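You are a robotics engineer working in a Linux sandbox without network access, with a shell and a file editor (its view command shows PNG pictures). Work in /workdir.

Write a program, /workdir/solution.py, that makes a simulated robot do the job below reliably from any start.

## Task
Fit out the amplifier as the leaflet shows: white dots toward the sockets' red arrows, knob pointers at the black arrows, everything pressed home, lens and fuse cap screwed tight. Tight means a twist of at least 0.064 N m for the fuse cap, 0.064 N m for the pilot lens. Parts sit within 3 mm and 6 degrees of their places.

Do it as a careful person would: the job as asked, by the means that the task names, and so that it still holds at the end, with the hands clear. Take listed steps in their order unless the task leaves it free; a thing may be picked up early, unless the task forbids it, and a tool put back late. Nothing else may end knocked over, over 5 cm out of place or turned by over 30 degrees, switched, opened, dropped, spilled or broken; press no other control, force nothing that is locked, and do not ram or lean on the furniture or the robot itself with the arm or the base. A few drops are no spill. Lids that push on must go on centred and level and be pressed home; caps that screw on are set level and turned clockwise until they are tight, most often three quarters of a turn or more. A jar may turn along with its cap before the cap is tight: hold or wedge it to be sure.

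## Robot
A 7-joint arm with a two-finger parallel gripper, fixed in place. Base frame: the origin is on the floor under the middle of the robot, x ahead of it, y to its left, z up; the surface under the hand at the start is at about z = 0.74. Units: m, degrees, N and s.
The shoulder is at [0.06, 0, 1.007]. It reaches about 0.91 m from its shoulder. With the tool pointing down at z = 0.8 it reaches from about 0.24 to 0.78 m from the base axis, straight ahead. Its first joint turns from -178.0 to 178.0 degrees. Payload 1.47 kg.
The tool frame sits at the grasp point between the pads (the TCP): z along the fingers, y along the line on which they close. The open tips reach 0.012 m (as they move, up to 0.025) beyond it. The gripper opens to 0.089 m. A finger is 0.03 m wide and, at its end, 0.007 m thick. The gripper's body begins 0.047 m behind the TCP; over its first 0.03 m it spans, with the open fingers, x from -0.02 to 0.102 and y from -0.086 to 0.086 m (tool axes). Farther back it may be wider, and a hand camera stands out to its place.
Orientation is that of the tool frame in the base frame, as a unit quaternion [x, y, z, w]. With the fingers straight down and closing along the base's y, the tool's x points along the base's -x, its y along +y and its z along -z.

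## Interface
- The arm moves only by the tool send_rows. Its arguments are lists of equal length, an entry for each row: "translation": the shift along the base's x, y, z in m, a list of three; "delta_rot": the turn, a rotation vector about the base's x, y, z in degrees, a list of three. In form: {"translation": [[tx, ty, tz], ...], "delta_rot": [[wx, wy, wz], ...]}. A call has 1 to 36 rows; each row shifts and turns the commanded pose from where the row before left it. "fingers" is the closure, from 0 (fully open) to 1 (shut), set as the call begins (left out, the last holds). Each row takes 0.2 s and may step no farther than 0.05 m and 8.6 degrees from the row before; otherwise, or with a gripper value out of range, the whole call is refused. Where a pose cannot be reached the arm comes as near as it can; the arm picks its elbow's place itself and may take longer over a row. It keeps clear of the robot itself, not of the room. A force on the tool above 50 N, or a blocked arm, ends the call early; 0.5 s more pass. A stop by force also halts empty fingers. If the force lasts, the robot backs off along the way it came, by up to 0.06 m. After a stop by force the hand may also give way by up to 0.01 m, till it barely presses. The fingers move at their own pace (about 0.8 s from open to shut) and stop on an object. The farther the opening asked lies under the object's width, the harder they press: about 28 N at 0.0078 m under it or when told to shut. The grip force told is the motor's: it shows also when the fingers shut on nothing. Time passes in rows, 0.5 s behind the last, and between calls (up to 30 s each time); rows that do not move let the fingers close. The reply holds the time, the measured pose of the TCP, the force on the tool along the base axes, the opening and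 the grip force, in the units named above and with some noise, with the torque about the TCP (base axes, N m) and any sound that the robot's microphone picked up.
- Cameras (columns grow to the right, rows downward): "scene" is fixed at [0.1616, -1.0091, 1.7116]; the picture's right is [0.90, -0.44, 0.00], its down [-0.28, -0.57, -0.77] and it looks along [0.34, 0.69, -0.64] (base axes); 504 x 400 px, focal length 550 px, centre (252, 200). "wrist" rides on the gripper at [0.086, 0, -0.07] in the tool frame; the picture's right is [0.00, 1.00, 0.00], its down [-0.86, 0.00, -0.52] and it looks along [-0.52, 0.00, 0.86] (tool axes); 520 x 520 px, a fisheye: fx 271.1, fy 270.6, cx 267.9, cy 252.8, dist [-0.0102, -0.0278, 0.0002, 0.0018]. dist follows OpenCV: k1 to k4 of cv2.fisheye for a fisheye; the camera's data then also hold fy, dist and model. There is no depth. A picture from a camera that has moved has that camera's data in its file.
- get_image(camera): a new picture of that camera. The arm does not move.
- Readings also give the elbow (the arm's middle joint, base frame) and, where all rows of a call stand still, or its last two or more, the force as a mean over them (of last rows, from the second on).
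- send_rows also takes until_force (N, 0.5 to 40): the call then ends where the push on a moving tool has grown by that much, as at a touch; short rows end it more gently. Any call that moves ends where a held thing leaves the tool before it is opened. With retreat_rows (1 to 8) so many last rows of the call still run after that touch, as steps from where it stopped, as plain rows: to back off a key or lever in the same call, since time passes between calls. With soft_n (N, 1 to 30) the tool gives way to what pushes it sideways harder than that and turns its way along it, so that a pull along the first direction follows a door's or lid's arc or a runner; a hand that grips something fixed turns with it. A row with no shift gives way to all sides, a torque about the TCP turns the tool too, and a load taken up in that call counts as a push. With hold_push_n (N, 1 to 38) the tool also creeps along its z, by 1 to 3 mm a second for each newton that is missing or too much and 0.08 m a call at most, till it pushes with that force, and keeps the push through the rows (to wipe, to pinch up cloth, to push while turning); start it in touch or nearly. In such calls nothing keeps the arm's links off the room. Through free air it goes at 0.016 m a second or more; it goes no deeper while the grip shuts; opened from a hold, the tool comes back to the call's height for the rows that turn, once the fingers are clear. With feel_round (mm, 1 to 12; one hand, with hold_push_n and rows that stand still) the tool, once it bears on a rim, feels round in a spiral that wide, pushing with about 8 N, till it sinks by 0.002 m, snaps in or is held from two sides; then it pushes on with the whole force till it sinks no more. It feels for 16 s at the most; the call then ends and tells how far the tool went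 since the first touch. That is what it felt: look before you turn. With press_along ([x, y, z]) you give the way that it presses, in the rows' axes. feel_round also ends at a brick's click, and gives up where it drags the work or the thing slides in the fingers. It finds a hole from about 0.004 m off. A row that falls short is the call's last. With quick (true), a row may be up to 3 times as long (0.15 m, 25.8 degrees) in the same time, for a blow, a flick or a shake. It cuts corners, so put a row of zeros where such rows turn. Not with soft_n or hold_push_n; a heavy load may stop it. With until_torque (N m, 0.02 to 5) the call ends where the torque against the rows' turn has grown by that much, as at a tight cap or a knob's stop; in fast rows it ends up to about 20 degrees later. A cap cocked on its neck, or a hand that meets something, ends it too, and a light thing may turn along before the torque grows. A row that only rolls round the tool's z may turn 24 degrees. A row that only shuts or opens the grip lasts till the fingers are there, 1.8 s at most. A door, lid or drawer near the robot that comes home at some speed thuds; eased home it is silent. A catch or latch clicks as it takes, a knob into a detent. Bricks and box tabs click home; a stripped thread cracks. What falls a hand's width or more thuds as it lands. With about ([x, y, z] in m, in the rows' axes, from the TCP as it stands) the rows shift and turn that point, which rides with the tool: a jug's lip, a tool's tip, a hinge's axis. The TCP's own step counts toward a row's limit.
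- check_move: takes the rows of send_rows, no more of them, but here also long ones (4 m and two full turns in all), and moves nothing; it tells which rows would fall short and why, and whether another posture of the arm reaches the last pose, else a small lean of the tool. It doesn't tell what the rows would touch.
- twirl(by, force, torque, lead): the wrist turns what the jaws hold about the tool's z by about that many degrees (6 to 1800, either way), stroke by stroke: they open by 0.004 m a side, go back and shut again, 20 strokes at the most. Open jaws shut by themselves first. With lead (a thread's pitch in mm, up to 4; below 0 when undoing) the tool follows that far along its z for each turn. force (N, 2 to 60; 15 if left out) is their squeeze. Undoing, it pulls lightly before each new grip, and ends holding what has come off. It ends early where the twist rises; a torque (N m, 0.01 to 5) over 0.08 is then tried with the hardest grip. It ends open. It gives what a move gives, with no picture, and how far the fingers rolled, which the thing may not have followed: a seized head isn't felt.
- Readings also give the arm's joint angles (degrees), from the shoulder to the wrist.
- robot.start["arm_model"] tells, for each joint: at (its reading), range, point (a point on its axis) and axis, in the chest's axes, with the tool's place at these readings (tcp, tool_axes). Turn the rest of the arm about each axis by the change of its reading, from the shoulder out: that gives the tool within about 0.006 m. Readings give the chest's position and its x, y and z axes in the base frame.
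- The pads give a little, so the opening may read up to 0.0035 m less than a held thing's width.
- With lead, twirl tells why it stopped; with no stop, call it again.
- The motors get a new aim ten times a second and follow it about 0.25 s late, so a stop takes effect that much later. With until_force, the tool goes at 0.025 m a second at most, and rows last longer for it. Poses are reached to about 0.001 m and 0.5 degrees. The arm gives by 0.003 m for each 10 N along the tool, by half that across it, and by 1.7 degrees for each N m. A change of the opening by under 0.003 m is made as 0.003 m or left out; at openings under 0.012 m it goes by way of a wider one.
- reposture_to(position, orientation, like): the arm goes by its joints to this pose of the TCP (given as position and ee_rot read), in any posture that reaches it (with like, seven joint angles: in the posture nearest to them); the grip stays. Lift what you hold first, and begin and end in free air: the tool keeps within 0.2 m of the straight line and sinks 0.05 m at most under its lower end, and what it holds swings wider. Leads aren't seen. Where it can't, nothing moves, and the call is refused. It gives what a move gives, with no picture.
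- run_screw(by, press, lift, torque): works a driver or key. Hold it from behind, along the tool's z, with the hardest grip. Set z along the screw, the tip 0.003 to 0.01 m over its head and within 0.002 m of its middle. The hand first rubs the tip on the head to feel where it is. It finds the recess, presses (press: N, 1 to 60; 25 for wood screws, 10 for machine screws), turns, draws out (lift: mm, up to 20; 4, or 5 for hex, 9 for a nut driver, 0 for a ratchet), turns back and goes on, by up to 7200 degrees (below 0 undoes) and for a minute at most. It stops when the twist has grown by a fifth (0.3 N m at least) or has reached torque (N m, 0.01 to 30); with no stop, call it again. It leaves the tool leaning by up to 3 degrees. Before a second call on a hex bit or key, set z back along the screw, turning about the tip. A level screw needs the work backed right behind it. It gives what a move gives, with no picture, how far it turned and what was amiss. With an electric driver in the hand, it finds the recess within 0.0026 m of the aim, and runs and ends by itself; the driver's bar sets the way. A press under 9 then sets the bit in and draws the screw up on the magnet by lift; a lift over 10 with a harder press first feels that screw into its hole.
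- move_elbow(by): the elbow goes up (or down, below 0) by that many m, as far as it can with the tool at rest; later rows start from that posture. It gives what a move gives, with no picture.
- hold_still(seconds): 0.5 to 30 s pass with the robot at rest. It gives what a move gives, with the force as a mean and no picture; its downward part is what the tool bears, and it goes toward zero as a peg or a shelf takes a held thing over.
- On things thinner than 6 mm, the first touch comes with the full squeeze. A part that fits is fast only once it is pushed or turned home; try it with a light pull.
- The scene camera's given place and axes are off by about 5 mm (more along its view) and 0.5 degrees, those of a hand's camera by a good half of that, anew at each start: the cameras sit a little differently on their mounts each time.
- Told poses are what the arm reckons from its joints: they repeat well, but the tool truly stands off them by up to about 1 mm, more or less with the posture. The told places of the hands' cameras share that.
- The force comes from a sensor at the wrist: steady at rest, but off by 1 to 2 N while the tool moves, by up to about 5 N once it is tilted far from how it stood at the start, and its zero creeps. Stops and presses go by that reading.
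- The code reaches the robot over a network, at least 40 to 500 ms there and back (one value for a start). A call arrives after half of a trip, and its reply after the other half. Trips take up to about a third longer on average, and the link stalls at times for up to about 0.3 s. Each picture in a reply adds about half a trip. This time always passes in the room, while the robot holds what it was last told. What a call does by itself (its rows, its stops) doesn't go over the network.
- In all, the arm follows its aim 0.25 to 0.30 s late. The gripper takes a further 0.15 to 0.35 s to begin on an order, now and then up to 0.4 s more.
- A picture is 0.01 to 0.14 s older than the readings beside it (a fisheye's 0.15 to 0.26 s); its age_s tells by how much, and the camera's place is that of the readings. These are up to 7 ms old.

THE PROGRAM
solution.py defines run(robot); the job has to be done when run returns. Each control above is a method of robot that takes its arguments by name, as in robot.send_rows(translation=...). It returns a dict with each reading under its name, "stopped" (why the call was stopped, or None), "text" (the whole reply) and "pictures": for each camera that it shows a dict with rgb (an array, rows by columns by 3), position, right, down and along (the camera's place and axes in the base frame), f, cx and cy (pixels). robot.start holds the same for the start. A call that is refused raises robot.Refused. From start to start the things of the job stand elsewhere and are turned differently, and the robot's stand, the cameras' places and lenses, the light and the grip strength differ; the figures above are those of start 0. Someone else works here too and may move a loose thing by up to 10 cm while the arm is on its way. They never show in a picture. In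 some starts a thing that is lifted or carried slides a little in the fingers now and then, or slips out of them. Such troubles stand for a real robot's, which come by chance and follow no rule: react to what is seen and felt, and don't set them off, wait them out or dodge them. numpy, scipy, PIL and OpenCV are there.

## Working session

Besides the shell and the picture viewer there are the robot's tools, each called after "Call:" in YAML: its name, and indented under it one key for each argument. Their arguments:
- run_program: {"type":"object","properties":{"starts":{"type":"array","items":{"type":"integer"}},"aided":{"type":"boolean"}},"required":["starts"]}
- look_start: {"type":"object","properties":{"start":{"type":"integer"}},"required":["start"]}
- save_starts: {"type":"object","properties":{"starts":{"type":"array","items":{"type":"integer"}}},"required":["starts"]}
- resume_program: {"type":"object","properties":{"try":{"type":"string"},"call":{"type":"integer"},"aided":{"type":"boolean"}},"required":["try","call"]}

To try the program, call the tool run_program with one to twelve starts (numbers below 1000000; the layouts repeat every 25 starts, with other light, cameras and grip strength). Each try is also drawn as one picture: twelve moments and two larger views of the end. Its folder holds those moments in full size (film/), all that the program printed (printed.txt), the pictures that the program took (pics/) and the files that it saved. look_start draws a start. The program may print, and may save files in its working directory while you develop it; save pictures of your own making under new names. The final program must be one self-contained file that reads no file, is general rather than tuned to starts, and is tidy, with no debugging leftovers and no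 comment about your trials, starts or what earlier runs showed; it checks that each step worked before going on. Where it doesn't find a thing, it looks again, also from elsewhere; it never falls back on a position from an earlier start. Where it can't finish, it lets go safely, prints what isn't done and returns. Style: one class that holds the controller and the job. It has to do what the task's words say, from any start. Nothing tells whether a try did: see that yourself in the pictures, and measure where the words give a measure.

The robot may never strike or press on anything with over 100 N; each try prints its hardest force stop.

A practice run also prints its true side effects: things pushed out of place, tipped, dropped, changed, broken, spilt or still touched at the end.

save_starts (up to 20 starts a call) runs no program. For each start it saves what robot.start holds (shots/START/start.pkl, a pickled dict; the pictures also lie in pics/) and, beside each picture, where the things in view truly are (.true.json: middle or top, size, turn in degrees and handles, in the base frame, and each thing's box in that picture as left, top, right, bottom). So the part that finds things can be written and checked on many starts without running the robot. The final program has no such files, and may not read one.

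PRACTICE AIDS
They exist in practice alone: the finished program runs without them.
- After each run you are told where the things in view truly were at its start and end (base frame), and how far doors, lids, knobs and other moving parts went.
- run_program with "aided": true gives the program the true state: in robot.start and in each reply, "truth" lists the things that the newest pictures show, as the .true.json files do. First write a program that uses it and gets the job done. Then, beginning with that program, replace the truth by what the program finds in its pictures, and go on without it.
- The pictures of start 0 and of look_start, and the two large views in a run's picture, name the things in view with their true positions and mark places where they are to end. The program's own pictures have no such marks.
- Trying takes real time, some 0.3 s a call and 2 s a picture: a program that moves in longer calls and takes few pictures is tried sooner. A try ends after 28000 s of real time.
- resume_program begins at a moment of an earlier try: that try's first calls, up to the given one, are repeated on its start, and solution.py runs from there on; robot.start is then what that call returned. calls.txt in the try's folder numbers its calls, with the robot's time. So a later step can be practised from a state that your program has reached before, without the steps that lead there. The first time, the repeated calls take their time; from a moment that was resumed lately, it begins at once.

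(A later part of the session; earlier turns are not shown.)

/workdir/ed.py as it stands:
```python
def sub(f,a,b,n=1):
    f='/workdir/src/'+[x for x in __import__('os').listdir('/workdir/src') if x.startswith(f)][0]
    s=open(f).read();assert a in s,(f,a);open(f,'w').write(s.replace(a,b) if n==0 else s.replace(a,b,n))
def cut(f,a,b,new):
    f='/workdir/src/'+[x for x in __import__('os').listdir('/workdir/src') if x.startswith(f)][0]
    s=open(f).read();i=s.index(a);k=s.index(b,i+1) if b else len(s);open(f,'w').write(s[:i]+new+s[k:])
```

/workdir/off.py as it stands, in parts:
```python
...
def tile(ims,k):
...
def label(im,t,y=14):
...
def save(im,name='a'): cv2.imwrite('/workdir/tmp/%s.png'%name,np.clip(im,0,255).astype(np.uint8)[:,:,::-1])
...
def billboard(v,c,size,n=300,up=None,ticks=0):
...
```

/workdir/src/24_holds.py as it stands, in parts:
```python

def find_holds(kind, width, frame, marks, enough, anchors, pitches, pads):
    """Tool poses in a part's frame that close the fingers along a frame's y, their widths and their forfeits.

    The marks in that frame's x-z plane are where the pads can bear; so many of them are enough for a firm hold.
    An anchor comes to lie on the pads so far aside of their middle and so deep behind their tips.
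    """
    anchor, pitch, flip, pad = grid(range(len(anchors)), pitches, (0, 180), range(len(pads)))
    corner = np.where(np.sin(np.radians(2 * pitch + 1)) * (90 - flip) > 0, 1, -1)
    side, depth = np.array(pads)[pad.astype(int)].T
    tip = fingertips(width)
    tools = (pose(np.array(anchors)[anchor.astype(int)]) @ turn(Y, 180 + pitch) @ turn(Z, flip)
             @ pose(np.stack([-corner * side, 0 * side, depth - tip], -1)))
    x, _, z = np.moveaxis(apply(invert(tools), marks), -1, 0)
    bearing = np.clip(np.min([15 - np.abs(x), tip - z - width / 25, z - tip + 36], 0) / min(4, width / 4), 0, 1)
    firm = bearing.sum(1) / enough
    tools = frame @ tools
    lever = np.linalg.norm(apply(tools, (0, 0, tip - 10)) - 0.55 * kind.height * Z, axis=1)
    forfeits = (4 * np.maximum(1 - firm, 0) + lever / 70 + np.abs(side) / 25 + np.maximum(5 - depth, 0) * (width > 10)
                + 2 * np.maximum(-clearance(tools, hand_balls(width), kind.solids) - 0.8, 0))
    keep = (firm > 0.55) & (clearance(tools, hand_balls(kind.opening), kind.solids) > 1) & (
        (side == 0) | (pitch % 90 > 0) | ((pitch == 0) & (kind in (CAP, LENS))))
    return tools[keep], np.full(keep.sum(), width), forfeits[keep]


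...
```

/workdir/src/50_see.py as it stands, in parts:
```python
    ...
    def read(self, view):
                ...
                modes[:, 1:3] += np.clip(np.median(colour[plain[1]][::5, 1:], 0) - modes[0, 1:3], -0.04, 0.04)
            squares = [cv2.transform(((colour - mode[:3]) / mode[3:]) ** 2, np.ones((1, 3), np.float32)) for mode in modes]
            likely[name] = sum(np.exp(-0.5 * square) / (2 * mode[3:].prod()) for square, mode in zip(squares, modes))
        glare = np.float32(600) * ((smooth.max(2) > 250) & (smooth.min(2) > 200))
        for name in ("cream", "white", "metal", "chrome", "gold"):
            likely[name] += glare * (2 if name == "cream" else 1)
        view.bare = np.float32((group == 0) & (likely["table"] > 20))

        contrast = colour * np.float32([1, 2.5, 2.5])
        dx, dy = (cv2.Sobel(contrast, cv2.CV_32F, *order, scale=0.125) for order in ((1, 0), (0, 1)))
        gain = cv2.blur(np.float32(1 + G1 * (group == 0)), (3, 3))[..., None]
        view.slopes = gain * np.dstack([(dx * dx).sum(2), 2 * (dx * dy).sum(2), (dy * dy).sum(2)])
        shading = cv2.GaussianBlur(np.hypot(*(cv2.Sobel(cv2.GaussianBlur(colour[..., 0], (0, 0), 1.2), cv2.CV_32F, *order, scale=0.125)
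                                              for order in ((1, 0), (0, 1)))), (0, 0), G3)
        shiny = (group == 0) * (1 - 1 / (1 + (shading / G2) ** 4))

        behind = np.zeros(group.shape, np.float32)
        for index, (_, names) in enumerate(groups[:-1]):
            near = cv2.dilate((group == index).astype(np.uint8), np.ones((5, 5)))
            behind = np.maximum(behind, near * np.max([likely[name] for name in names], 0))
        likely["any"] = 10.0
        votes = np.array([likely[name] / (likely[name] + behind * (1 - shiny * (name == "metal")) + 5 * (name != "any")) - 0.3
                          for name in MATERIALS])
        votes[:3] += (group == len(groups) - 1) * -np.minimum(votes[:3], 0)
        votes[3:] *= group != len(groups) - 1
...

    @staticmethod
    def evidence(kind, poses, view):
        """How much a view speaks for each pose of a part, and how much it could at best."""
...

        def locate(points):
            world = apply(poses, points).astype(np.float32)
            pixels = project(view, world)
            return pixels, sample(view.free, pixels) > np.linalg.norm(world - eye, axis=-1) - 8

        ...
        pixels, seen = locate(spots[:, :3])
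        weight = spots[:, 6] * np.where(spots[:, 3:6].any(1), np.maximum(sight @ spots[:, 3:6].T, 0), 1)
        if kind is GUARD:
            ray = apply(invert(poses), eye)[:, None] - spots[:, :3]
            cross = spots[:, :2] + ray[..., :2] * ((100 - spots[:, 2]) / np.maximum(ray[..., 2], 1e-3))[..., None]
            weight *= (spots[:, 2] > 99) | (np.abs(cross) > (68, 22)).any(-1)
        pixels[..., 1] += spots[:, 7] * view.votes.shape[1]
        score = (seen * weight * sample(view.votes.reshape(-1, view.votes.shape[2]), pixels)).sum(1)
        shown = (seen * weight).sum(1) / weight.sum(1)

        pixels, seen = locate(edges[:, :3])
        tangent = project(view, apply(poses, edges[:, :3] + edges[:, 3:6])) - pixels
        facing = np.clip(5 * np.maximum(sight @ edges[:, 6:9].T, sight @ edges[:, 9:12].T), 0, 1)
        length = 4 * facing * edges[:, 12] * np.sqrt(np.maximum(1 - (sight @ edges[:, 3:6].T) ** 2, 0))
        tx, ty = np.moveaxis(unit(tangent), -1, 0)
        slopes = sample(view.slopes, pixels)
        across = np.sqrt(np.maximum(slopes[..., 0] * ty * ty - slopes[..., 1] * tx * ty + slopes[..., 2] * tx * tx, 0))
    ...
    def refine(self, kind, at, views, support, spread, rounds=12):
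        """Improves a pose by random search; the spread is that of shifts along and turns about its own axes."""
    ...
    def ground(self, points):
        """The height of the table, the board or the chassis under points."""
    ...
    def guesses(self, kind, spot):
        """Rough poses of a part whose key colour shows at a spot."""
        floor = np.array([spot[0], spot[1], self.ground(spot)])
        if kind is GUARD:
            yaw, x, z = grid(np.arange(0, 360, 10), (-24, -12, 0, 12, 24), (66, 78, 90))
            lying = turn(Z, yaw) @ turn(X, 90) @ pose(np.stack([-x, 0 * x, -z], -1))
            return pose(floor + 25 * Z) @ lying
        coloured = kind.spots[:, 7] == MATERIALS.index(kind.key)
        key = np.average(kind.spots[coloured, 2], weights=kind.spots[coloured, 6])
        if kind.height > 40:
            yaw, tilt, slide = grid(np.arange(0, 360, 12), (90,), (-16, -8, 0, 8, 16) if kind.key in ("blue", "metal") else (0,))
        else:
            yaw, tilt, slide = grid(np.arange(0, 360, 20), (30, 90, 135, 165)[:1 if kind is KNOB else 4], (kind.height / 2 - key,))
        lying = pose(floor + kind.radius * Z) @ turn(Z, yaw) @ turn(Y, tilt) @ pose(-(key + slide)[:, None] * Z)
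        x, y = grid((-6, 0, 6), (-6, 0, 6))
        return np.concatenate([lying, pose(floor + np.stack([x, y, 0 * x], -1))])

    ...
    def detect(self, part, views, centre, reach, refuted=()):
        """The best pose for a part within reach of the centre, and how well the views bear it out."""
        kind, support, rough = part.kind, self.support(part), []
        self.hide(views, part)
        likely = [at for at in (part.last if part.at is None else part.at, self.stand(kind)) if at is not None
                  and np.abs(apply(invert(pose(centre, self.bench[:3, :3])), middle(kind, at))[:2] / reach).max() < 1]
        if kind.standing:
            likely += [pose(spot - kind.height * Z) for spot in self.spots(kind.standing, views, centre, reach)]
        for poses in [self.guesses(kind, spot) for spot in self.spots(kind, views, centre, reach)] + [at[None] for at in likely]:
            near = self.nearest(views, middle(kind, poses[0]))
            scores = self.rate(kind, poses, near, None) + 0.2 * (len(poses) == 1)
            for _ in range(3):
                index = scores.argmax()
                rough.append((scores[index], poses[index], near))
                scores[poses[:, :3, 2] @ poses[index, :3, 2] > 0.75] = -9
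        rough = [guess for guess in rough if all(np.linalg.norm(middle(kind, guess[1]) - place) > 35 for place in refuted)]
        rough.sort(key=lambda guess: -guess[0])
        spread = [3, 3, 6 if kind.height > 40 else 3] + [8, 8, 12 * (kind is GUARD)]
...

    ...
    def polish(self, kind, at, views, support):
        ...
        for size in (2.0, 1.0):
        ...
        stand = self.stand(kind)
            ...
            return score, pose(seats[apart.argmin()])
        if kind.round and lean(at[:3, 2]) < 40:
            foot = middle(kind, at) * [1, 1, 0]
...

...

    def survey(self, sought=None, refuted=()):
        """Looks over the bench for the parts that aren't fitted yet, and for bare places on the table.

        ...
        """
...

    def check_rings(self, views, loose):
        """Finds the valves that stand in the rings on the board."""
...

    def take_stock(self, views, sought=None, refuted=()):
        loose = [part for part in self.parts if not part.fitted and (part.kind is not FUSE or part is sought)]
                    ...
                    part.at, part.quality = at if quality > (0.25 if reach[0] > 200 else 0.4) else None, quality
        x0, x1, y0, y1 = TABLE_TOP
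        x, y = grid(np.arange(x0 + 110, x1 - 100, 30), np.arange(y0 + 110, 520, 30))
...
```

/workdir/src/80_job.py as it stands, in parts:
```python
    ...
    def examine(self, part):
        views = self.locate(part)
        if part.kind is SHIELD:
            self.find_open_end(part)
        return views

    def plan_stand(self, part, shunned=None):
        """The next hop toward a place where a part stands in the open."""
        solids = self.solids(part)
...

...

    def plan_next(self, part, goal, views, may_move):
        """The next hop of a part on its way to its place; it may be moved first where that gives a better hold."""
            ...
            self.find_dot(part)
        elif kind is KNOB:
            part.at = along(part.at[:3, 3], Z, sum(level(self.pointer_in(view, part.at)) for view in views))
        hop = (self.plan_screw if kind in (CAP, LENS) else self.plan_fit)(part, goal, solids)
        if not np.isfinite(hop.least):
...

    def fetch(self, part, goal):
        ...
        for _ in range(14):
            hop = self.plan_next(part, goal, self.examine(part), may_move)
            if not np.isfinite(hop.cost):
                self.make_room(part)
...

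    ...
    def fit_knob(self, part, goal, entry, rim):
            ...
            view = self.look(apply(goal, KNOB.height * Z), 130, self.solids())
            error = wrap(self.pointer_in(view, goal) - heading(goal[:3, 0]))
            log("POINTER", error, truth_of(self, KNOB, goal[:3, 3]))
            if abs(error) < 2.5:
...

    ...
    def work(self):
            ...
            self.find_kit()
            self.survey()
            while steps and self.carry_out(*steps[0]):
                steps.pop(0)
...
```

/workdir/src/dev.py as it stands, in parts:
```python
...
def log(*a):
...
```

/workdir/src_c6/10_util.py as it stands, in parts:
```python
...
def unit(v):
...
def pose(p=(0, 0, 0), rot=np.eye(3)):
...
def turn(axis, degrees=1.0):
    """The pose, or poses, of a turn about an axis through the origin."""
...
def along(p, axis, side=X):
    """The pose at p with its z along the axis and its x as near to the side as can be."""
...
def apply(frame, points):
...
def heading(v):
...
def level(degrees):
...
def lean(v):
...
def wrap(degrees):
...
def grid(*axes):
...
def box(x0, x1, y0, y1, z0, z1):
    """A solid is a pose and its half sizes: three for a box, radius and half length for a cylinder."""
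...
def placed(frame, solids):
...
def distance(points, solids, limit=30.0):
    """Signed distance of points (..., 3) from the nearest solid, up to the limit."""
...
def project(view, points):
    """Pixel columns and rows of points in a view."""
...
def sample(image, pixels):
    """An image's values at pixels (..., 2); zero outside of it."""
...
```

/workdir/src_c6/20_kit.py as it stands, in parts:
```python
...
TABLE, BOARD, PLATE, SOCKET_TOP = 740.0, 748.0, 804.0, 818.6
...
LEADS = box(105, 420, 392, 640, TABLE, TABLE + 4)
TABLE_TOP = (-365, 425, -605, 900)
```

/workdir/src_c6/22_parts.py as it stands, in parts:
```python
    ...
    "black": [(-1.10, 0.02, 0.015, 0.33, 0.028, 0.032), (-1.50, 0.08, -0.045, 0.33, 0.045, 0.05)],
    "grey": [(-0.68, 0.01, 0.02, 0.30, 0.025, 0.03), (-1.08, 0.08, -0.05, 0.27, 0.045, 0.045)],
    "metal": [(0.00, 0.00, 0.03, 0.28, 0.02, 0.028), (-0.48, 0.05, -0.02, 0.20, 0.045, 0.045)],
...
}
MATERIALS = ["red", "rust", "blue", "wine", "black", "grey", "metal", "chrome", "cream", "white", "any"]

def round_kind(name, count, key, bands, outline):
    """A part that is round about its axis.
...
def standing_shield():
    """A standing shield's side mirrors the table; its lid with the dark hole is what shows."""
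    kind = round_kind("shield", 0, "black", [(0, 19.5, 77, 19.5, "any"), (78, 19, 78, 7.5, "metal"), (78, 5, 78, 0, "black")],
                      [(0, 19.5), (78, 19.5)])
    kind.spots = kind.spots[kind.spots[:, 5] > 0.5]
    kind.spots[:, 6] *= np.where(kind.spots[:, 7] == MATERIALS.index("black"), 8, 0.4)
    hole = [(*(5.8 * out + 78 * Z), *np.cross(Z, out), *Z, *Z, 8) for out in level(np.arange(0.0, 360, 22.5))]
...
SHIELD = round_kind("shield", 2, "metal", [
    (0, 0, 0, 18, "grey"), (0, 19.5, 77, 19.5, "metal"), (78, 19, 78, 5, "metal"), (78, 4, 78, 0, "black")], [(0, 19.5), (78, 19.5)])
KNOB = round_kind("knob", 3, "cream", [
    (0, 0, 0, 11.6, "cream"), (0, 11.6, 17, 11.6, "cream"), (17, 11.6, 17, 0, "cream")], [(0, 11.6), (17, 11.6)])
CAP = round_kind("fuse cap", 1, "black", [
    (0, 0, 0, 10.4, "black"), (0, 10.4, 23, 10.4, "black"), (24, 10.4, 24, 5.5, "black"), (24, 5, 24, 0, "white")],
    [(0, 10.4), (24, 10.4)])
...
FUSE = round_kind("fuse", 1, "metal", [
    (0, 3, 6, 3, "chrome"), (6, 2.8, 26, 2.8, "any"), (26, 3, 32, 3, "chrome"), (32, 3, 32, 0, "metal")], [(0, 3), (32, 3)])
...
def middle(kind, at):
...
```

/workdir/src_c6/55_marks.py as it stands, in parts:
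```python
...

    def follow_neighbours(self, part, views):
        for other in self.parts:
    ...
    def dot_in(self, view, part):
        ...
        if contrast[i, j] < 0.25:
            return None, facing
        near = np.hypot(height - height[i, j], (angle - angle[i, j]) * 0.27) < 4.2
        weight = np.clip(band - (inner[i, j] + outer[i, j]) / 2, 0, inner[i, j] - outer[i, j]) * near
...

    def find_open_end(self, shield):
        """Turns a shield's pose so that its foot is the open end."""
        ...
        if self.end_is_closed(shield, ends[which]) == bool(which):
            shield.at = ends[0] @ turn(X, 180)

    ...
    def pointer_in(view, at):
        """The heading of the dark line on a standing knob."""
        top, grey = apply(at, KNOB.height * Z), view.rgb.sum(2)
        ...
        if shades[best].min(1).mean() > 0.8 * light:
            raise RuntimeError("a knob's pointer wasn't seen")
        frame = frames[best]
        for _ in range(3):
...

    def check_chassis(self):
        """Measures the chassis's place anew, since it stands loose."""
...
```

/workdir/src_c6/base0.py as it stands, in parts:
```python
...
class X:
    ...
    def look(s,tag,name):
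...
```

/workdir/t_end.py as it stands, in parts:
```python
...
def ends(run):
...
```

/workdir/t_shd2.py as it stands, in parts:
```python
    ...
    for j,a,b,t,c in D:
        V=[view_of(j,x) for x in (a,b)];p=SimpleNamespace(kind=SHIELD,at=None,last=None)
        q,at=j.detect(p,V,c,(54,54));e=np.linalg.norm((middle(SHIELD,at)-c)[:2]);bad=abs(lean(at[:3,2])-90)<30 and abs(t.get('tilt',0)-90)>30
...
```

```bash
cd /workdir && python - <<'EOF'
from ed import *
cut('50','''        contrast = colour * np.float32([1, 2.5, 2.5])''','        behind = np.zeros(group.shape','''        # The plain table lets faint edges count, and anything with much shading on it may be polished metal.
        contrast = colour * np.float32([1, 2.5, 2.5])
        dx, dy = (cv2.Sobel(contrast, cv2.CV_32F, *order, scale=0.125) for order in ((1, 0), (0, 1)))
        gain = cv2.blur(np.float32(1 + 6 * (group == 0)), (3, 3))[..., None]
        view.slopes = gain * np.dstack([(dx * dx).sum(2), 2 * (dx * dy).sum(2), (dy * dy).sum(2)])
        shading = cv2.GaussianBlur(np.hypot(*(cv2.GaussianBlur(d[..., 0], (0, 0), 1.2) for d in (dx, dy))), (0, 0), 2)
        shiny = (group == 0) * (1 - 1 / (1 + (shading / 0.018) ** 4))

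''')
sub('50',"shown = (seen * weight).sum(1) / weight.sum(1)","shown = (seen * weight).sum(1) / (weight.sum(1) + 1e-6)")
sub('22','''    "grey": [(-0.68''','''    "dark": [(-2.60, 0.00, 0.00, 0.50, 0.08, 0.08), (-1.50, 0.02, 0.00, 0.45, 0.045, 0.05)],
    "grey": [(-0.68''')
sub('22','"wine", "black", "grey",','"wine", "black", "dark", "grey",')
sub('22','''round_kind("shield", 0, "black", [(0, 19.5, 77, 19.5, "any"), (78, 19, 78, 7.5, "metal"), (78, 5, 78, 0, "black")],''','''round_kind("shield", 0, "dark", [(0, 19.5, 77, 19.5, "any"), (78, 19, 78, 7.5, "metal"), (78, 5, 78, 0, "dark")],''')
sub('22','MATERIALS.index("black"), 8, 0.4)','MATERIALS.index("dark"), 8, 0.4)')
sub('22','(78, 4, 78, 0, "black")], [(0, 19.5)','(78, 4, 78, 0, "dark")], [(0, 19.5)')
sub('50','''        if kind.standing:
            likely += [''','''        if kind.standing:
            likely += [upturned(kind, at) for at in likely]
            likely += [''')
sub('24','''def find_holds(''','''def upturned(kind, at):
    """The pose of a part that lies in the same place with its ends swapped."""
    return at @ pose(kind.height * Z) @ turn(X, 180)


def find_holds(''')
cut('50','        if kind.round and lean(at[:3, 2]) < 40:','    @staticmethod\n    def nearest','''        on_head = kind in (SHIELD, KNOB, CAP) and lean(at[:3, 2]) > 140
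        if on_head or (kind.round and lean(at[:3, 2]) < 40):
            foot = middle(kind, at) * [1, 1, 0]
            foot[2] = self.ground(foot) + kind.keyed
            plumb = along(foot, Z, at[:3, 0])
            plumb = self.refine(kind, upturned(kind, plumb) if on_head else plumb, views, support, [1.5, 1.5, 0, 0, 0, 0])
            foot[:2], ring = plumb[1][:2, 3], level(np.arange(0.0, 360, 30))
            rim = self.ground(foot + (kind.radius - 2) * ring)
            open_ground = np.abs(distance(foot + (kind.radius + 3) * ring + 3 * Z, support) - 3).max() < 0.5
            if plumb[0] > score - (0.2 if open_ground else 0.07) and rim.max() < foot[2] + 1:
                return plumb
        return score, at

''')
EOF
sed -i '/^G1,G2,G3/d' off.py; sed -i 's/off.G1,off.G2,off.G3=\[float(x) for x in g.split(.,.)\];//; s/p=SimpleNamespace(kind=SHIELD,at=None,last=None)/p=SimpleNamespace(kind=SHIELD,at=None,last=pose(c-39*Z) if t.get("tilt",0)>170 else None)/' t_shd2.py
cat t_end.py | head -30; python t_shd2.py x
```

```text
from off import *
import re
def ends(run):
    j=restore(run);L=load_views(run);S=[]
    with open(run+'/state.pkl','rb') as g:
        while True:
            try: S.append(pickle.load(g))
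            except EOFError: break
    pic=None
    for line in open(run+'/log.txt'):
        m=re.search(r'#(\d+) pic(\d+)',line)
        if m: n,pic=map(int,m.groups())
        if line.startswith('< end_is_closed'):
            v=view_of(j,L[pic]);s=[x for x in S if x['n']<n][-1];best=None
            for p,d in zip(j.parts,s['parts']):
                if p.kind is SHIELD and d['at'] is not None and not d['fitted']:
                    for e in (d['at']@pose(78*Z),d['at']@turn(X,180)):
                        w=v.pose[:3,3]-e[:3,3]
                        if unit(w)@e[:3,2]>0.2 and (best is None or np.linalg.norm(w)<best[0]): best=np.linalg.norm(w),e
            yield v,best[1],line.split()[4]
if __name__=='__main__':
    ims=[]
    for run in sys.argv[1].split(','):
        for v,e,r in ends('runs/'+run):
            ims.append(label(billboard(v,e[:3,3],64,200,up=Z if abs(e[2,2])<.7 else X),run[-7:]+' '+r))
    save(tile(ims,7))
tilt         0        90        90        90         0        90        90        90         0         0         0         0         0        90        90        90       178
x 0.91/ 0.4 0.52/ 1.0 0.45/ 1.9 0.64/ 1.1 0.93/ 0.9 0.77/ 2.0 0.64/ 1.8 0.64/ 2.1 0.91/ 1.9 0.91/ 1.8 0.88/ 2.1 0.78/ 1.4 0.87/ 1.6 0.79/ 6.7 0.85/ 1.6 0.79/ 0.4 0.63/ 0.7
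```

```bash
cd /workdir && grep -c end_is_closed runs/*/log.txt | grep -v ":0"; cat > t_end2.py <<'EOF'
from t_end import *
def feat(view,end):
    x, y = grid(np.arange(-5, 5.1, 0.5), np.arange(-5, 5.1, 0.5))
    circles = np.array([2.4, 4.5, 7.2, 9.5])[:, None, None] * level(np.arange(0.0, 360, 15)) + np.stack([x, y, 0 * x], -1)[:, None, None]
    logs=np.log(sample(view.rgb, project(view, apply(end, circles))) + 10)
    col=logs@np.array([[1/3,1/3,1/3],[3,-3,0],[0,-3,3]]).T
    core, inner, outer, face = np.moveaxis(col, 1, 0)
    step=outer-inner;way=unit(step.mean(1,keepdims=True))
    low=np.percentile((step*way).sum(2),20,axis=1)
    n=lambda a:np.linalg.norm(a,axis=2).mean(1)
    r1=low/(n(inner-core)+n(face-outer)+0.04)
    r2=low/(2*n(face-outer)+0.04)
    r3=np.percentile(np.linalg.norm(step,axis=2),20,axis=1)/(n(inner-core)+n(face-outer)+0.04)
    return r1.max(),r2.max(),r3.max()
ims=[]
for run in sys.argv[1].split(','):
    for v,e,r in ends('runs/'+run):
        if e[2,2]>.7 and len(ims)>12: continue
        f=feat(v,e);im=label(billboard(v,e[:3,3],56,150,up=Z if abs(e[2,2])<.7 else X),run[-6:]+' '+r);ims.append(label(im,'%.2f %.2f %.2f'%f,144))
save(tile(ims,8))
EOF
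python t_end2.py 023_start4,023_start8,023_start9,022_start7,022_start13,022_start14,021_start7,016_start7,017_start7,018_start7 2>&1 | tail -3
```

```text
runs/015_start7/log.txt:2
runs/022_start13/log.txt:9
runs/022_start7/log.txt:4
runs/023_start4/log.txt:8
runs/023_start8/log.txt:3
runs/023_start9/log.txt:4
    with open(run+'/views.pkl','rb') as f:
         ~~~~^^^^^^^^^^^^^^^^^^^^^^^
FileNotFoundError: [Errno 2] No such file or directory: 'runs/021_start7/views.pkl'
```

View /workdir/tmp/a.png

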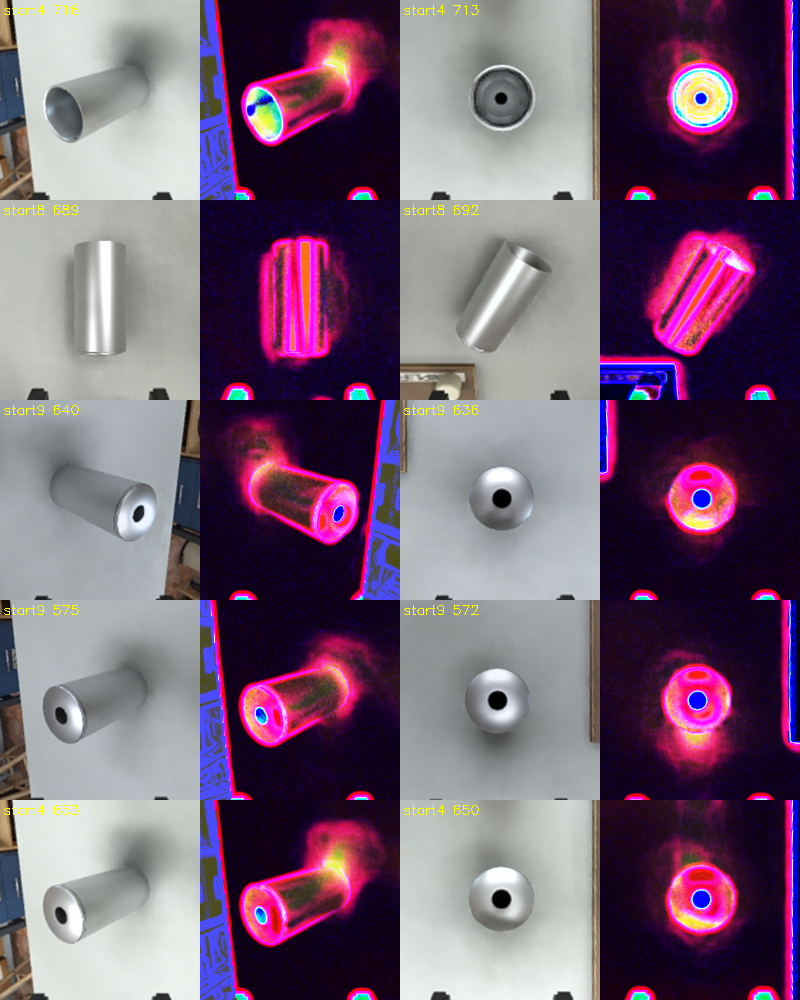

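```bash
cd /workdir && python t_end2.py 023_start4,023_start8,023_start9,022_start7,022_start13 2>&1 | tail -3
```

```text
(no output)
```

View /workdir/tmp/a.png

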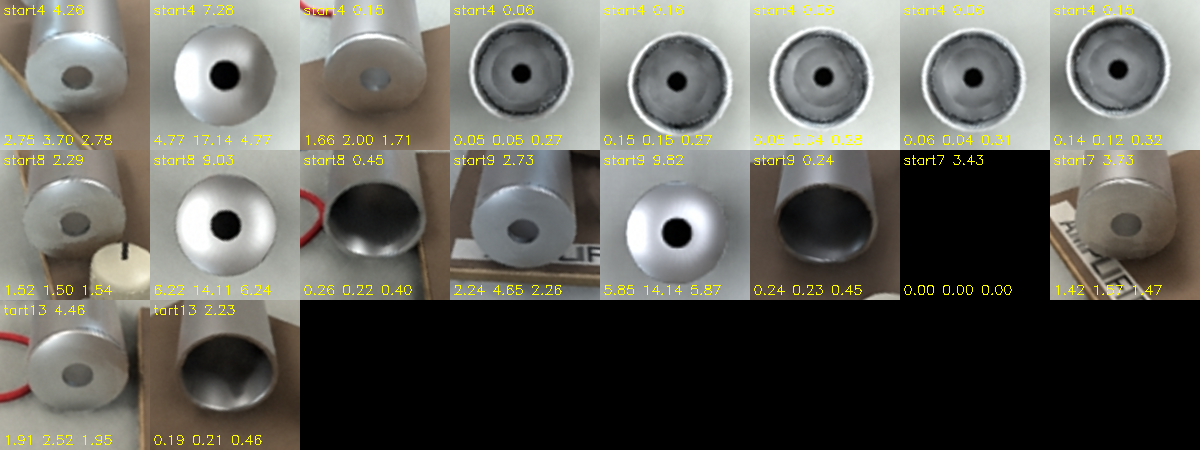

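```bash
cd /workdir && python - <<'EOF'
from ed import *
cut('55','        core, inner, outer, face =','    def find_open_end','''        logs = np.log(sample(view.rgb, project(view, apply(end, circles))) + 10)
        core, inner, outer, face = np.moveaxis(logs @ np.transpose([[1 / 3, 1 / 3, 1 / 3], [3, -3, 0], [0, -3, 3]]), 1, 0)
        step = np.percentile(((outer - inner) * unit((outer - inner).mean(1, keepdims=True))).sum(2), 20, axis=1)
        ratio = (step / (np.linalg.norm([inner - core, face - outer], axis=3).sum(0).mean(1) + 0.04)).max()
        self.dbg = ratio, unit(view.pose[:3, 3] - end[:3, 3]) @ end[:3, 2]
        return ratio > 0.6

''')
sub('55',"            shield.at = ends[0] @ turn(X, 180)","            shield.at = upturned(SHIELD, shield.at)")
cut('55','    def locate(','    def follow_neighbours','''    def inspect(self, part):
        """Looks at a loose part from two sides and corrects its pose; gives the views, or None if it isn't there."""
        kind = part.kind
        for _ in range(3):
            target, solids, reach = middle(kind, part.at), self.solids(), 140 + kind.height / 2
            aslant = (kind.keyed or kind is FUSE) and lean(part.at[:3, 2]) < 20
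            try:
                views = [self.look(target, reach, solids, 0.7 * aslant * unit(target * [1, 1, 0]) - Z)]
                views.append(self.look(target, reach, solids, apart_from=views))
            except RuntimeError:
                return None
            quality, at = self.detect(part, views, target, (15 + kind.height / 2,) * 2)
            if quality < kind.least:
                quality, at = self.detect(part, views, target, (150, 150))
            if quality < kind.least:
                return None
            swapped = kind is KNOB and at[:3, 2] @ part.at[:3, 2] < -0.5
            part.at, part.quality = upturned(kind, at) if swapped else at, quality
            if np.linalg.norm(middle(kind, at) - target) < 40:
                return views
        return None

    def candidates(self, part):
        """The poses in which a loose part may be found: its last one, then those that surveys show, best first."""
        if part.at is not None:
            yield part.at
        refuted = []
        for stations in SURVEYS:
            part.at = None
            views = self.survey(stations, part)
            for _ in range(5):
                part.at = None
                quality, at = max((self.detect(part, views, apply(self.bench, centre), reach, refuted) for centre, reach in REGIONS),
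                                  key=lambda fit: fit[0])
                if quality < 0.15:
                    break
                refuted.append(middle(part.kind, at))
                yield at

    def locate(self, part):
        """Finds a loose part and its neighbours from close by; searches the bench if it is gone."""
        for part.at in self.candidates(part):
            views = self.inspect(part)
            if views:
                self.follow_neighbours(part, views)
                return views
        part.at = None
        raise RuntimeError(f"the {part.kind.name} wasn't found")

''')
sub('55','''        """The heading of the dark line on a standing knob."""''','''        """The heading of the dark line on a standing knob, if the view shows it."""''')
sub('55','''            raise RuntimeError("a knob's pointer wasn't seen")\n''','''            return None\n''')
sub('55','''    def check_chassis(''','''    def find_pointer(self, knob, views):
        """Turns the pose of a knob that stands on either end so that x is its pointer, or that it stands on its head."""
        at = pose(middle(KNOB, knob.at) - KNOB.height / 2 * Z)
        pointers = [level(angle) for angle in (self.pointer_in(view, at) for view in views) if angle is not None]
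        knob.at = along(at[:3, 3], Z, sum(pointers)) if pointers else upturned(KNOB, at)

    def check_chassis(''')
cut('50','\n    def survey(','    def check_rings','''    def survey(self, stations, sought=None):
        """Looks over the bench for the loose parts but the sought one, and for bare places on the table; gives the views."""
        solids, views = self.solids() + placed(self.bench, [box(-500, 500, -600, 600, 600, 855)]), []
        for x, y in stations:
            try:
                views.append(self.look(apply(self.bench, (x, y, BOARD)), 310, solids))
            except RuntimeError:
                continue
        if len(views) < 4:
            raise RuntimeError("the bench can't be looked over")
        self.take_stock(views, sought)
        return views

''')
cut('50','    def take_stock(','        x0, x1, y0, y1 = TABLE_TOP','''    def take_stock(self, views, sought=None):
        """The fuse is too small for these views; it is looked for in its stand from close by."""
        loose = [part for part in self.parts if not part.fitted and part.kind is not FUSE and part is not sought]
        for part in loose:
            part.at, part.last = None, part.at
        self.check_rings(views, loose)
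        for (centre, reach), least in zip(REGIONS, (0.25, 0.4)):
            for part in loose:
                if part.at is None:
                    quality, at = self.detect(part, views, apply(self.bench, centre), reach)
                    part.at, part.quality = at if quality > least else None, quality
''')
sub('20',"TABLE_TOP = (-365, 425, -605, 900)\n","""TABLE_TOP = (-365, 425, -605, 900)
REGIONS = [((20, 0, 0), (360, 590)), ((0, 0, 0), (95, 160))]  # where parts are sought: round the chassis and on it
SURVEYS = [[(-110, 0), (-110, 290), (160, 290), (170, 0), (150, -280), (-110, -280)],
           [(-200, 130), (-170, 430), (120, 430), (200, 140), (130, -140), (60, -430), (-200, -410), (-200, -140)]]
""")
sub('80',"            self.survey()\n","            self.survey(SURVEYS[0])\n")
sub('80','''            self.find_open_end(part)
''','''            self.find_open_end(part)
        elif part.kind is KNOB and abs(part.at[2, 2]) > 0.99:
            self.find_pointer(part, views)
''')
sub('80',"        views = self.locate(part)\n","        \"\"\"Finds a part, and which way round it is.\"\"\"\n        views = self.locate(part)\n")
sub('80',"        return views\n\n    def plan_stand","\n    def plan_stand")
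sub('80',"def plan_next(self, part, goal, views, may_move):","def plan_next(self, part, goal, may_move):")
sub('80','''        elif kind is KNOB:
            part.at = along(part.at[:3, 3], Z, sum(level(self.pointer_in(view, part.at)) for view in views))
''','')
sub('80',"            hop = self.plan_next(part, goal, self.examine(part), may_move)","            self.examine(part)\n            hop = self.plan_next(part, goal, may_move)")
sub('80','''            error = wrap(self.pointer_in(view, goal) - heading(goal[:3, 0]))
''','''            pointer = self.pointer_in(view, goal)
            if pointer is None:
                break
            error = wrap(pointer - heading(goal[:3, 0]))
''')
sub('50',"(30, 90, 135, 165)[:1 if kind is KNOB else 4]","(30, 90, 135, 165)[:2 if kind is KNOB else 4]")
EOF
cat t_sur.py
```

```text
from t_det import *
def truths(j,V):
    T={}
    for v in V:
        for t in v.truth or []:
            if t['name'] in NAMES: T[(t['name'],tuple(np.round(np.array(t['centre'])/.003)))]=t
    return list(T.values())
def compare(j,T,tol=4):
    o=[]
    for p in j.parts:
        if p.at is None: o.append(p.kind.name+' NONE');continue
        c=[t for t in T if NAMES[t['name']] is p.kind]
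        if not c: continue
        t=min(c,key=lambda t:np.linalg.norm(told(j,t)-middle(p.kind,p.at)));e=np.linalg.norm(told(j,t)-middle(p.kind,p.at));tl=lean(p.at[:3,2])
        if e>tol or abs(tl-t['tilt'])>8 or p.quality<.35: o.append('%s e%.0f t%.0f/%d q%.2f'%(p.kind.name[:5],e,tl,t['tilt'],p.quality))
    return o
def plan_image(j,V):
    P=plan_view(j.bench@pose((20,0,755)),290,540,1.);tot=0;W=1e-9
    for v in V:
        px=project(v,P);a=v.pose[:3,3]-P;d=np.linalg.norm(a,axis=-1);w=(sample(v.depth,px)>d-70)*(a[...,2]/d)**30+1e-12
        tot=tot+w[...,None]*sample(v.rgb,px);W=W+w
    im=label(tot/W[...,None],'')
    for p in j.parts:
        if p.at is None: continue
        for q in apply(invert(j.bench)@p.at,p.kind.skin): cv2.circle(im,(int(q[1]+540),int(q[0]+270)),0,(0,255,0),-1)
        q=apply(invert(j.bench)@p.at,0*Z);cv2.putText(im,p.kind.name[:3],(int(q[1]+540),int(q[0]+270)),0,.4,(255,0,255))
    return im
if __name__=='__main__':
  ims=[]
  for r in RUNS:
    s=r.split('start')[1]
    if sys.argv[1]!='a' and s not in sys.argv[1].split(','): continue
    j=restore(r);V=[view_of(j,x) for x in load_views(r)[5:11]];t0=time.time()
    j.take_stock(V);pickle.dump(j.bare,open(f'tmp/bare{s}.pkl','wb'));print(len(j.bare),apply(invert(j.bench),j.table_spots(j.parts[1],3)[:,:3,3])[:,:2].round().tolist(),end=' ')
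    print(s,'%.0fs'%(time.time()-t0),compare(j,truths(j,V)),flush=True);ims.append(plan_image(j,V))
    pickle.dump([p.at for p in j.parts],open(f'tmp/sur{s}.pkl','wb'))
  save(tile(ims[:4],2))
```

```bash
cd /workdir && ls src && wc -l src/*.py && cat build.sh && sh build.sh exp/full.py && python -m py_compile solution.py && echo ok && cat exp/full.py && cat src/dev.py
```

```text
00_head.py
10_util.py
20_kit.py
22_parts.py
24_holds.py
30_control.py
40_camera.py
50_see.py
55_marks.py
60_plan.py
70_skills.py
80_job.py
90_run.py
base0.py
dev.py
vt.py
    22 src/00_head.py
   246 src/10_util.py
    34 src/20_kit.py
   139 src/22_parts.py
    90 src/24_holds.py
   159 src/30_control.py
   167 src/40_camera.py
   295 src/50_see.py
   158 src/55_marks.py
   174 src/60_plan.py
   213 src/70_skills.py
   227 src/80_job.py
     4 src/90_run.py
    90 src/base0.py
   104 src/dev.py
    47 src/vt.py
  2169 total
#!/bin/sh
# build.sh [experiment file]: without one, the clean program
if [ -n "$1" ]; then cat src/[0-8]*.py src/dev.py "$1" > solution.py; else cat src/[0-9]*.py > solution.py; fi
python3 -m py_compile solution.py && wc -l solution.py
2041 solution.py
ok

def run(robot):
    r, j = begin(robot)
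    fk = j.find_kit
    def find():
        fk(); pickle.dump((j.amp, j.eye), open('cal.pkl', 'wb')); log('KIT', j.amp[:3, 3], heading(j.amp[:, 0]))
    j.find_kit = find
    try:
        j.work()
        for y in (70, -70): j.look(apply(j.amp, (-20, y, PLATE + 30)), 230, j.solids(), 0.5 * j.amp[:3, 0] - Z)
    except Exception:
        log(traceback.format_exc()[-900:])
    state(j); log('CPU', time.process_time(), 'RSS', __import__('resource').getrusage(0).ru_maxrss // 1000)

import pickle, time, os, traceback
np.set_printoptions(precision=1, suppress=True, linewidth=200)
cv2.setNumThreads(1)
def log(*a):
    with open('log.txt', 'a') as f: print(*a, file=f)
SKIP = ('clock', 'position', 'ee_rot', 'force', 'moment', 'grip_width', 'finger_force', 'joint angles', 'elbow', 'chest position', 'chest axes', "joints allow a turn about the tool's z of")
class Proxy:
    def __init__(s, robot):
        s.r = robot; s.start = robot.start; s.Refused = robot.Refused; s.n = 0; s.pics = 0; s.truth = robot.start.get('truth'); s.last = robot.start; s.job = None; s.known = {}
        pickle.dump(dict(robot.start), open('start.pkl', 'wb'))
    def __getattr__(s, name):
        f = getattr(s.r, name)
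        def call(**k):
            try: o = f(**k)
            except s.Refused as e:
                log('   REFUSED', name, str(e)[:200]); raise
            s.n += 1
            if o.get('truth'): s.truth = o['truth']
            if name == 'get_image':
                with open('views.pkl', 'ab') as g: pickle.dump((s.n, dict(o), {a: b for a, b in s.last.items() if a != 'pictures'}), g)
                log('   #%d pic%d %s' % (s.n, s.pics, k['camera'])); s.pics += 1
                for t in o.get('truth') or []:
                    c = 1000 * np.array(t['centre']); old = s.known.setdefault(t['name'], [])
                    if any(np.linalg.norm(c - x) < 2.5 for x in old): continue
                    if s.pics > 11 and t['name'] in list(TRUE.values()) + ['amplifier chassis']: log('MOVED', t['name'], K(s.job, c), 'tilt', t.get('tilt'), 'yaw', t.get('yaw'), 'call', s.n)
                    old.append(c)
                return o
            if 'position' in o: s.last = o
            extra = [x[:140] for x in o['text'].split('\n') if x.split(':')[0] not in SKIP and not x.startswith('mean force')]
            if name != 'hold_still' and 'position' in o:
                p = 1000 * np.array(o['position'])
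                if s.job is not None and s.job.amp is not None: p = apply(invert(s.job.amp), p)
                opts = {a: (round(b, 3) if isinstance(b, float) else b) for a, b in k.items() if a not in ('translation', 'delta_rot', 'position', 'orientation', 'like')}
                if name == 'reposture_to':
                    log('   #%d t%.0f swing K%s q%s dq%.0f' % (s.n, o['clock'], p.round(), np.round(o['joint angles']).astype(int), np.abs(np.array(o['joint angles']) - k['like']).max()), extra or '')
                else:
                    log('   #%d t%.0f %s K%s F%s w%.1f/%.0f' % (s.n, o['clock'], name[:5], p, np.array(o['force']), 1000 * o['grip_width'], o['finger_force']), opts or '', extra or '')
            return o
        return call

TRUE = {'capacitor': 'plug-in capacitor', 'rectifier': 'rectifier valve', 'preamp valve': 'preamp valve', 'power valve': 'power valve', 'shield': 'valve shield', 'guard': 'valve guard', 'fuse cap': 'fuse cap', 'lens': 'pilot lens', 'knob': 'pointer knob', 'fuse': 'cartridge fuse'}
def K(j, p): return apply(invert(j.amp), p)
def truth_of(j, kind, c):
    T = [t for t in (j.robot.truth or []) if t['name'] == TRUE[kind.name] or (kind is FUSE and 'cartridge' in t['name'])]
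    if not T: return ''
    t = min(T, key=lambda t: np.linalg.norm(1000 * np.array(t['centre']) - c))
    return 'TRUE d%s tilt %s yaw %s ft %s' % (1000 * np.array(t['centre']) - c, t.get('tilt'), t.get('yaw'), t.get('foot_top_z'))
def state(j):
    with open('state.pkl', 'ab') as g:
        pickle.dump(dict(n=j.robot.n, amp=j.amp, bench=j.bench, eye=j.eye, bare=j.bare, white=j.white, parts=[{a: b for a, b in vars(p).items() if a != 'kind'} for p in j.parts]), g)
def load_state(j, path, n):
    with open(path, 'rb') as g:
        while True:
            try: s = pickle.load(g)
            except EOFError: break
            if s['n'] <= n: best = s
    for a in ('amp', 'bench', 'eye', 'bare', 'white'): setattr(j, a, best[a])
    for p, d in zip(j.parts, best['parts']): vars(p).update(d)
def show(j, x):
    if isinstance(x, SimpleNamespace):
        if hasattr(x, 'kind'): return x.kind.name
        if hasattr(x, 'cost'): return x.part.kind.name[:5] + ' hop(%.1f/%.1f %s)' % (x.cost, getattr(x, 'least', 0), 'final' if x.final else 'rest')
        return '.'
    if callable(x): return '.'
    if isinstance(x, np.ndarray): return str(K(j, x[:3, 3])) if x.shape == (4, 4) else (str(x) if x.size < 5 else '.')
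    if isinstance(x, (float, np.floating)): return '%.2f' % x
    if isinstance(x, (list, tuple)): return '.'
    return str(x)
def traced(name):
    f = getattr(AmplifierJob, name)
    def g(j, *a, **k):
        t = time.process_time()
        if name in ('push_on', 'insert_fuse', 'screw_on', 'fit_knob', 'take', 'survey', 'recover', 'nudge', 'make_room', 'secure'): log('>', name, *[show(j, x) for x in a], 'call', j.robot.n); state(j)
        try: o = f(j, *a, **k)
        except RuntimeError as e:
            log('!', name, e); raise
        extra = ''
        p = a[0] if a and hasattr(a[0], 'kind') else None
        if name in ('locate', 'find_dot') and p.at is not None:
            extra = 'K%s tilt %.0f head %.1f q%.2f ' % (K(j, middle(p.kind, p.at)), lean(p.at[:3, 2]), heading(p.at[:3, 0]), getattr(p, 'quality', 0)) + truth_of(j, p.kind, middle(p.kind, p.at))
        if name == 'confirm': extra = 'here %.2f near %.2f' % j.dbg
        if name in ('seat', 'lower') and j.held: extra = 'above %.1f' % j.above(a[0])
        if name == 'press': extra = str(j.heard)
        if name == 'plan_nudge': log('< plan_nudge', show(j, o[0]), o[1]); return o
        if name in ('push_on', 'insert_fuse', 'screw_on', 'fit_knob', 'take', 'recover', 'nudge', 'make_room', 'drive'): return o
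        if name == 'dot_in': extra = '%s from %.0f c%.2f z%.1f' % (o[0] and round(float(o[0]), 1), o[1], *j.dbg[1:])
        if name == 'end_is_closed': extra = 'ratio %.2f facing %.2f' % j.dbg
        if name.startswith('plan_'):
            h = o.hold; p = o.part; extra = 'lean %d>%d end K%s' % (lean(-(o.start @ h)[:3, 2]), lean(-(o.end @ h)[:3, 2]), K(j, middle(p.kind, o.end)).round()) + ' pitch %d %s' % (lean(-h[:3, 2]), getattr(o, 'stroke', ''))
        if name == 'check_chassis': extra = '%s %.2f' % (j.amp[:3, 3], heading(j.amp[:, 0]))
        if name == 'survey': extra = ' '.join('%s%s' % (q.kind.name[:3], None if q.at is None else K(j, middle(q.kind, q.at))[:2].round().astype(int)) for q in j.parts if not q.fitted)
        log('<', name, '' if o is None or name == 'dot_in' else show(j, o), extra, 'cpu%.0f' % (time.process_time() - t) if time.process_time() - t > 2 else '')
        if name in ('locate', 'survey', 'find_dot', 'press'): state(j)
        return o
    setattr(AmplifierJob, name, g)
for _n in vars(AmplifierJob).copy():
    if _n in 'push_on insert_fuse screw_on fit_knob recover nudge make_room drive plan_nudge take press survey locate find_dot confirm dot_in plan_hop plan_escape lay_aside plan_fit check_chassis lower seat end_is_closed plan_screw'.split(): traced(_n)
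def begin(robot):
    r = Proxy(robot); j = AmplifierJob(r); r.job = j
    return r, j
def one(j, kind): return [p for p in j.parts if p.kind is kind and not p.fitted][0]
def check(j, p):
    j.look(middle(p.kind, p.at), 170, j.solids(), j.amp[:3, 0] - Z); log('END', p.kind.name, truth_of(j, p.kind, middle(p.kind, p.at)))
```

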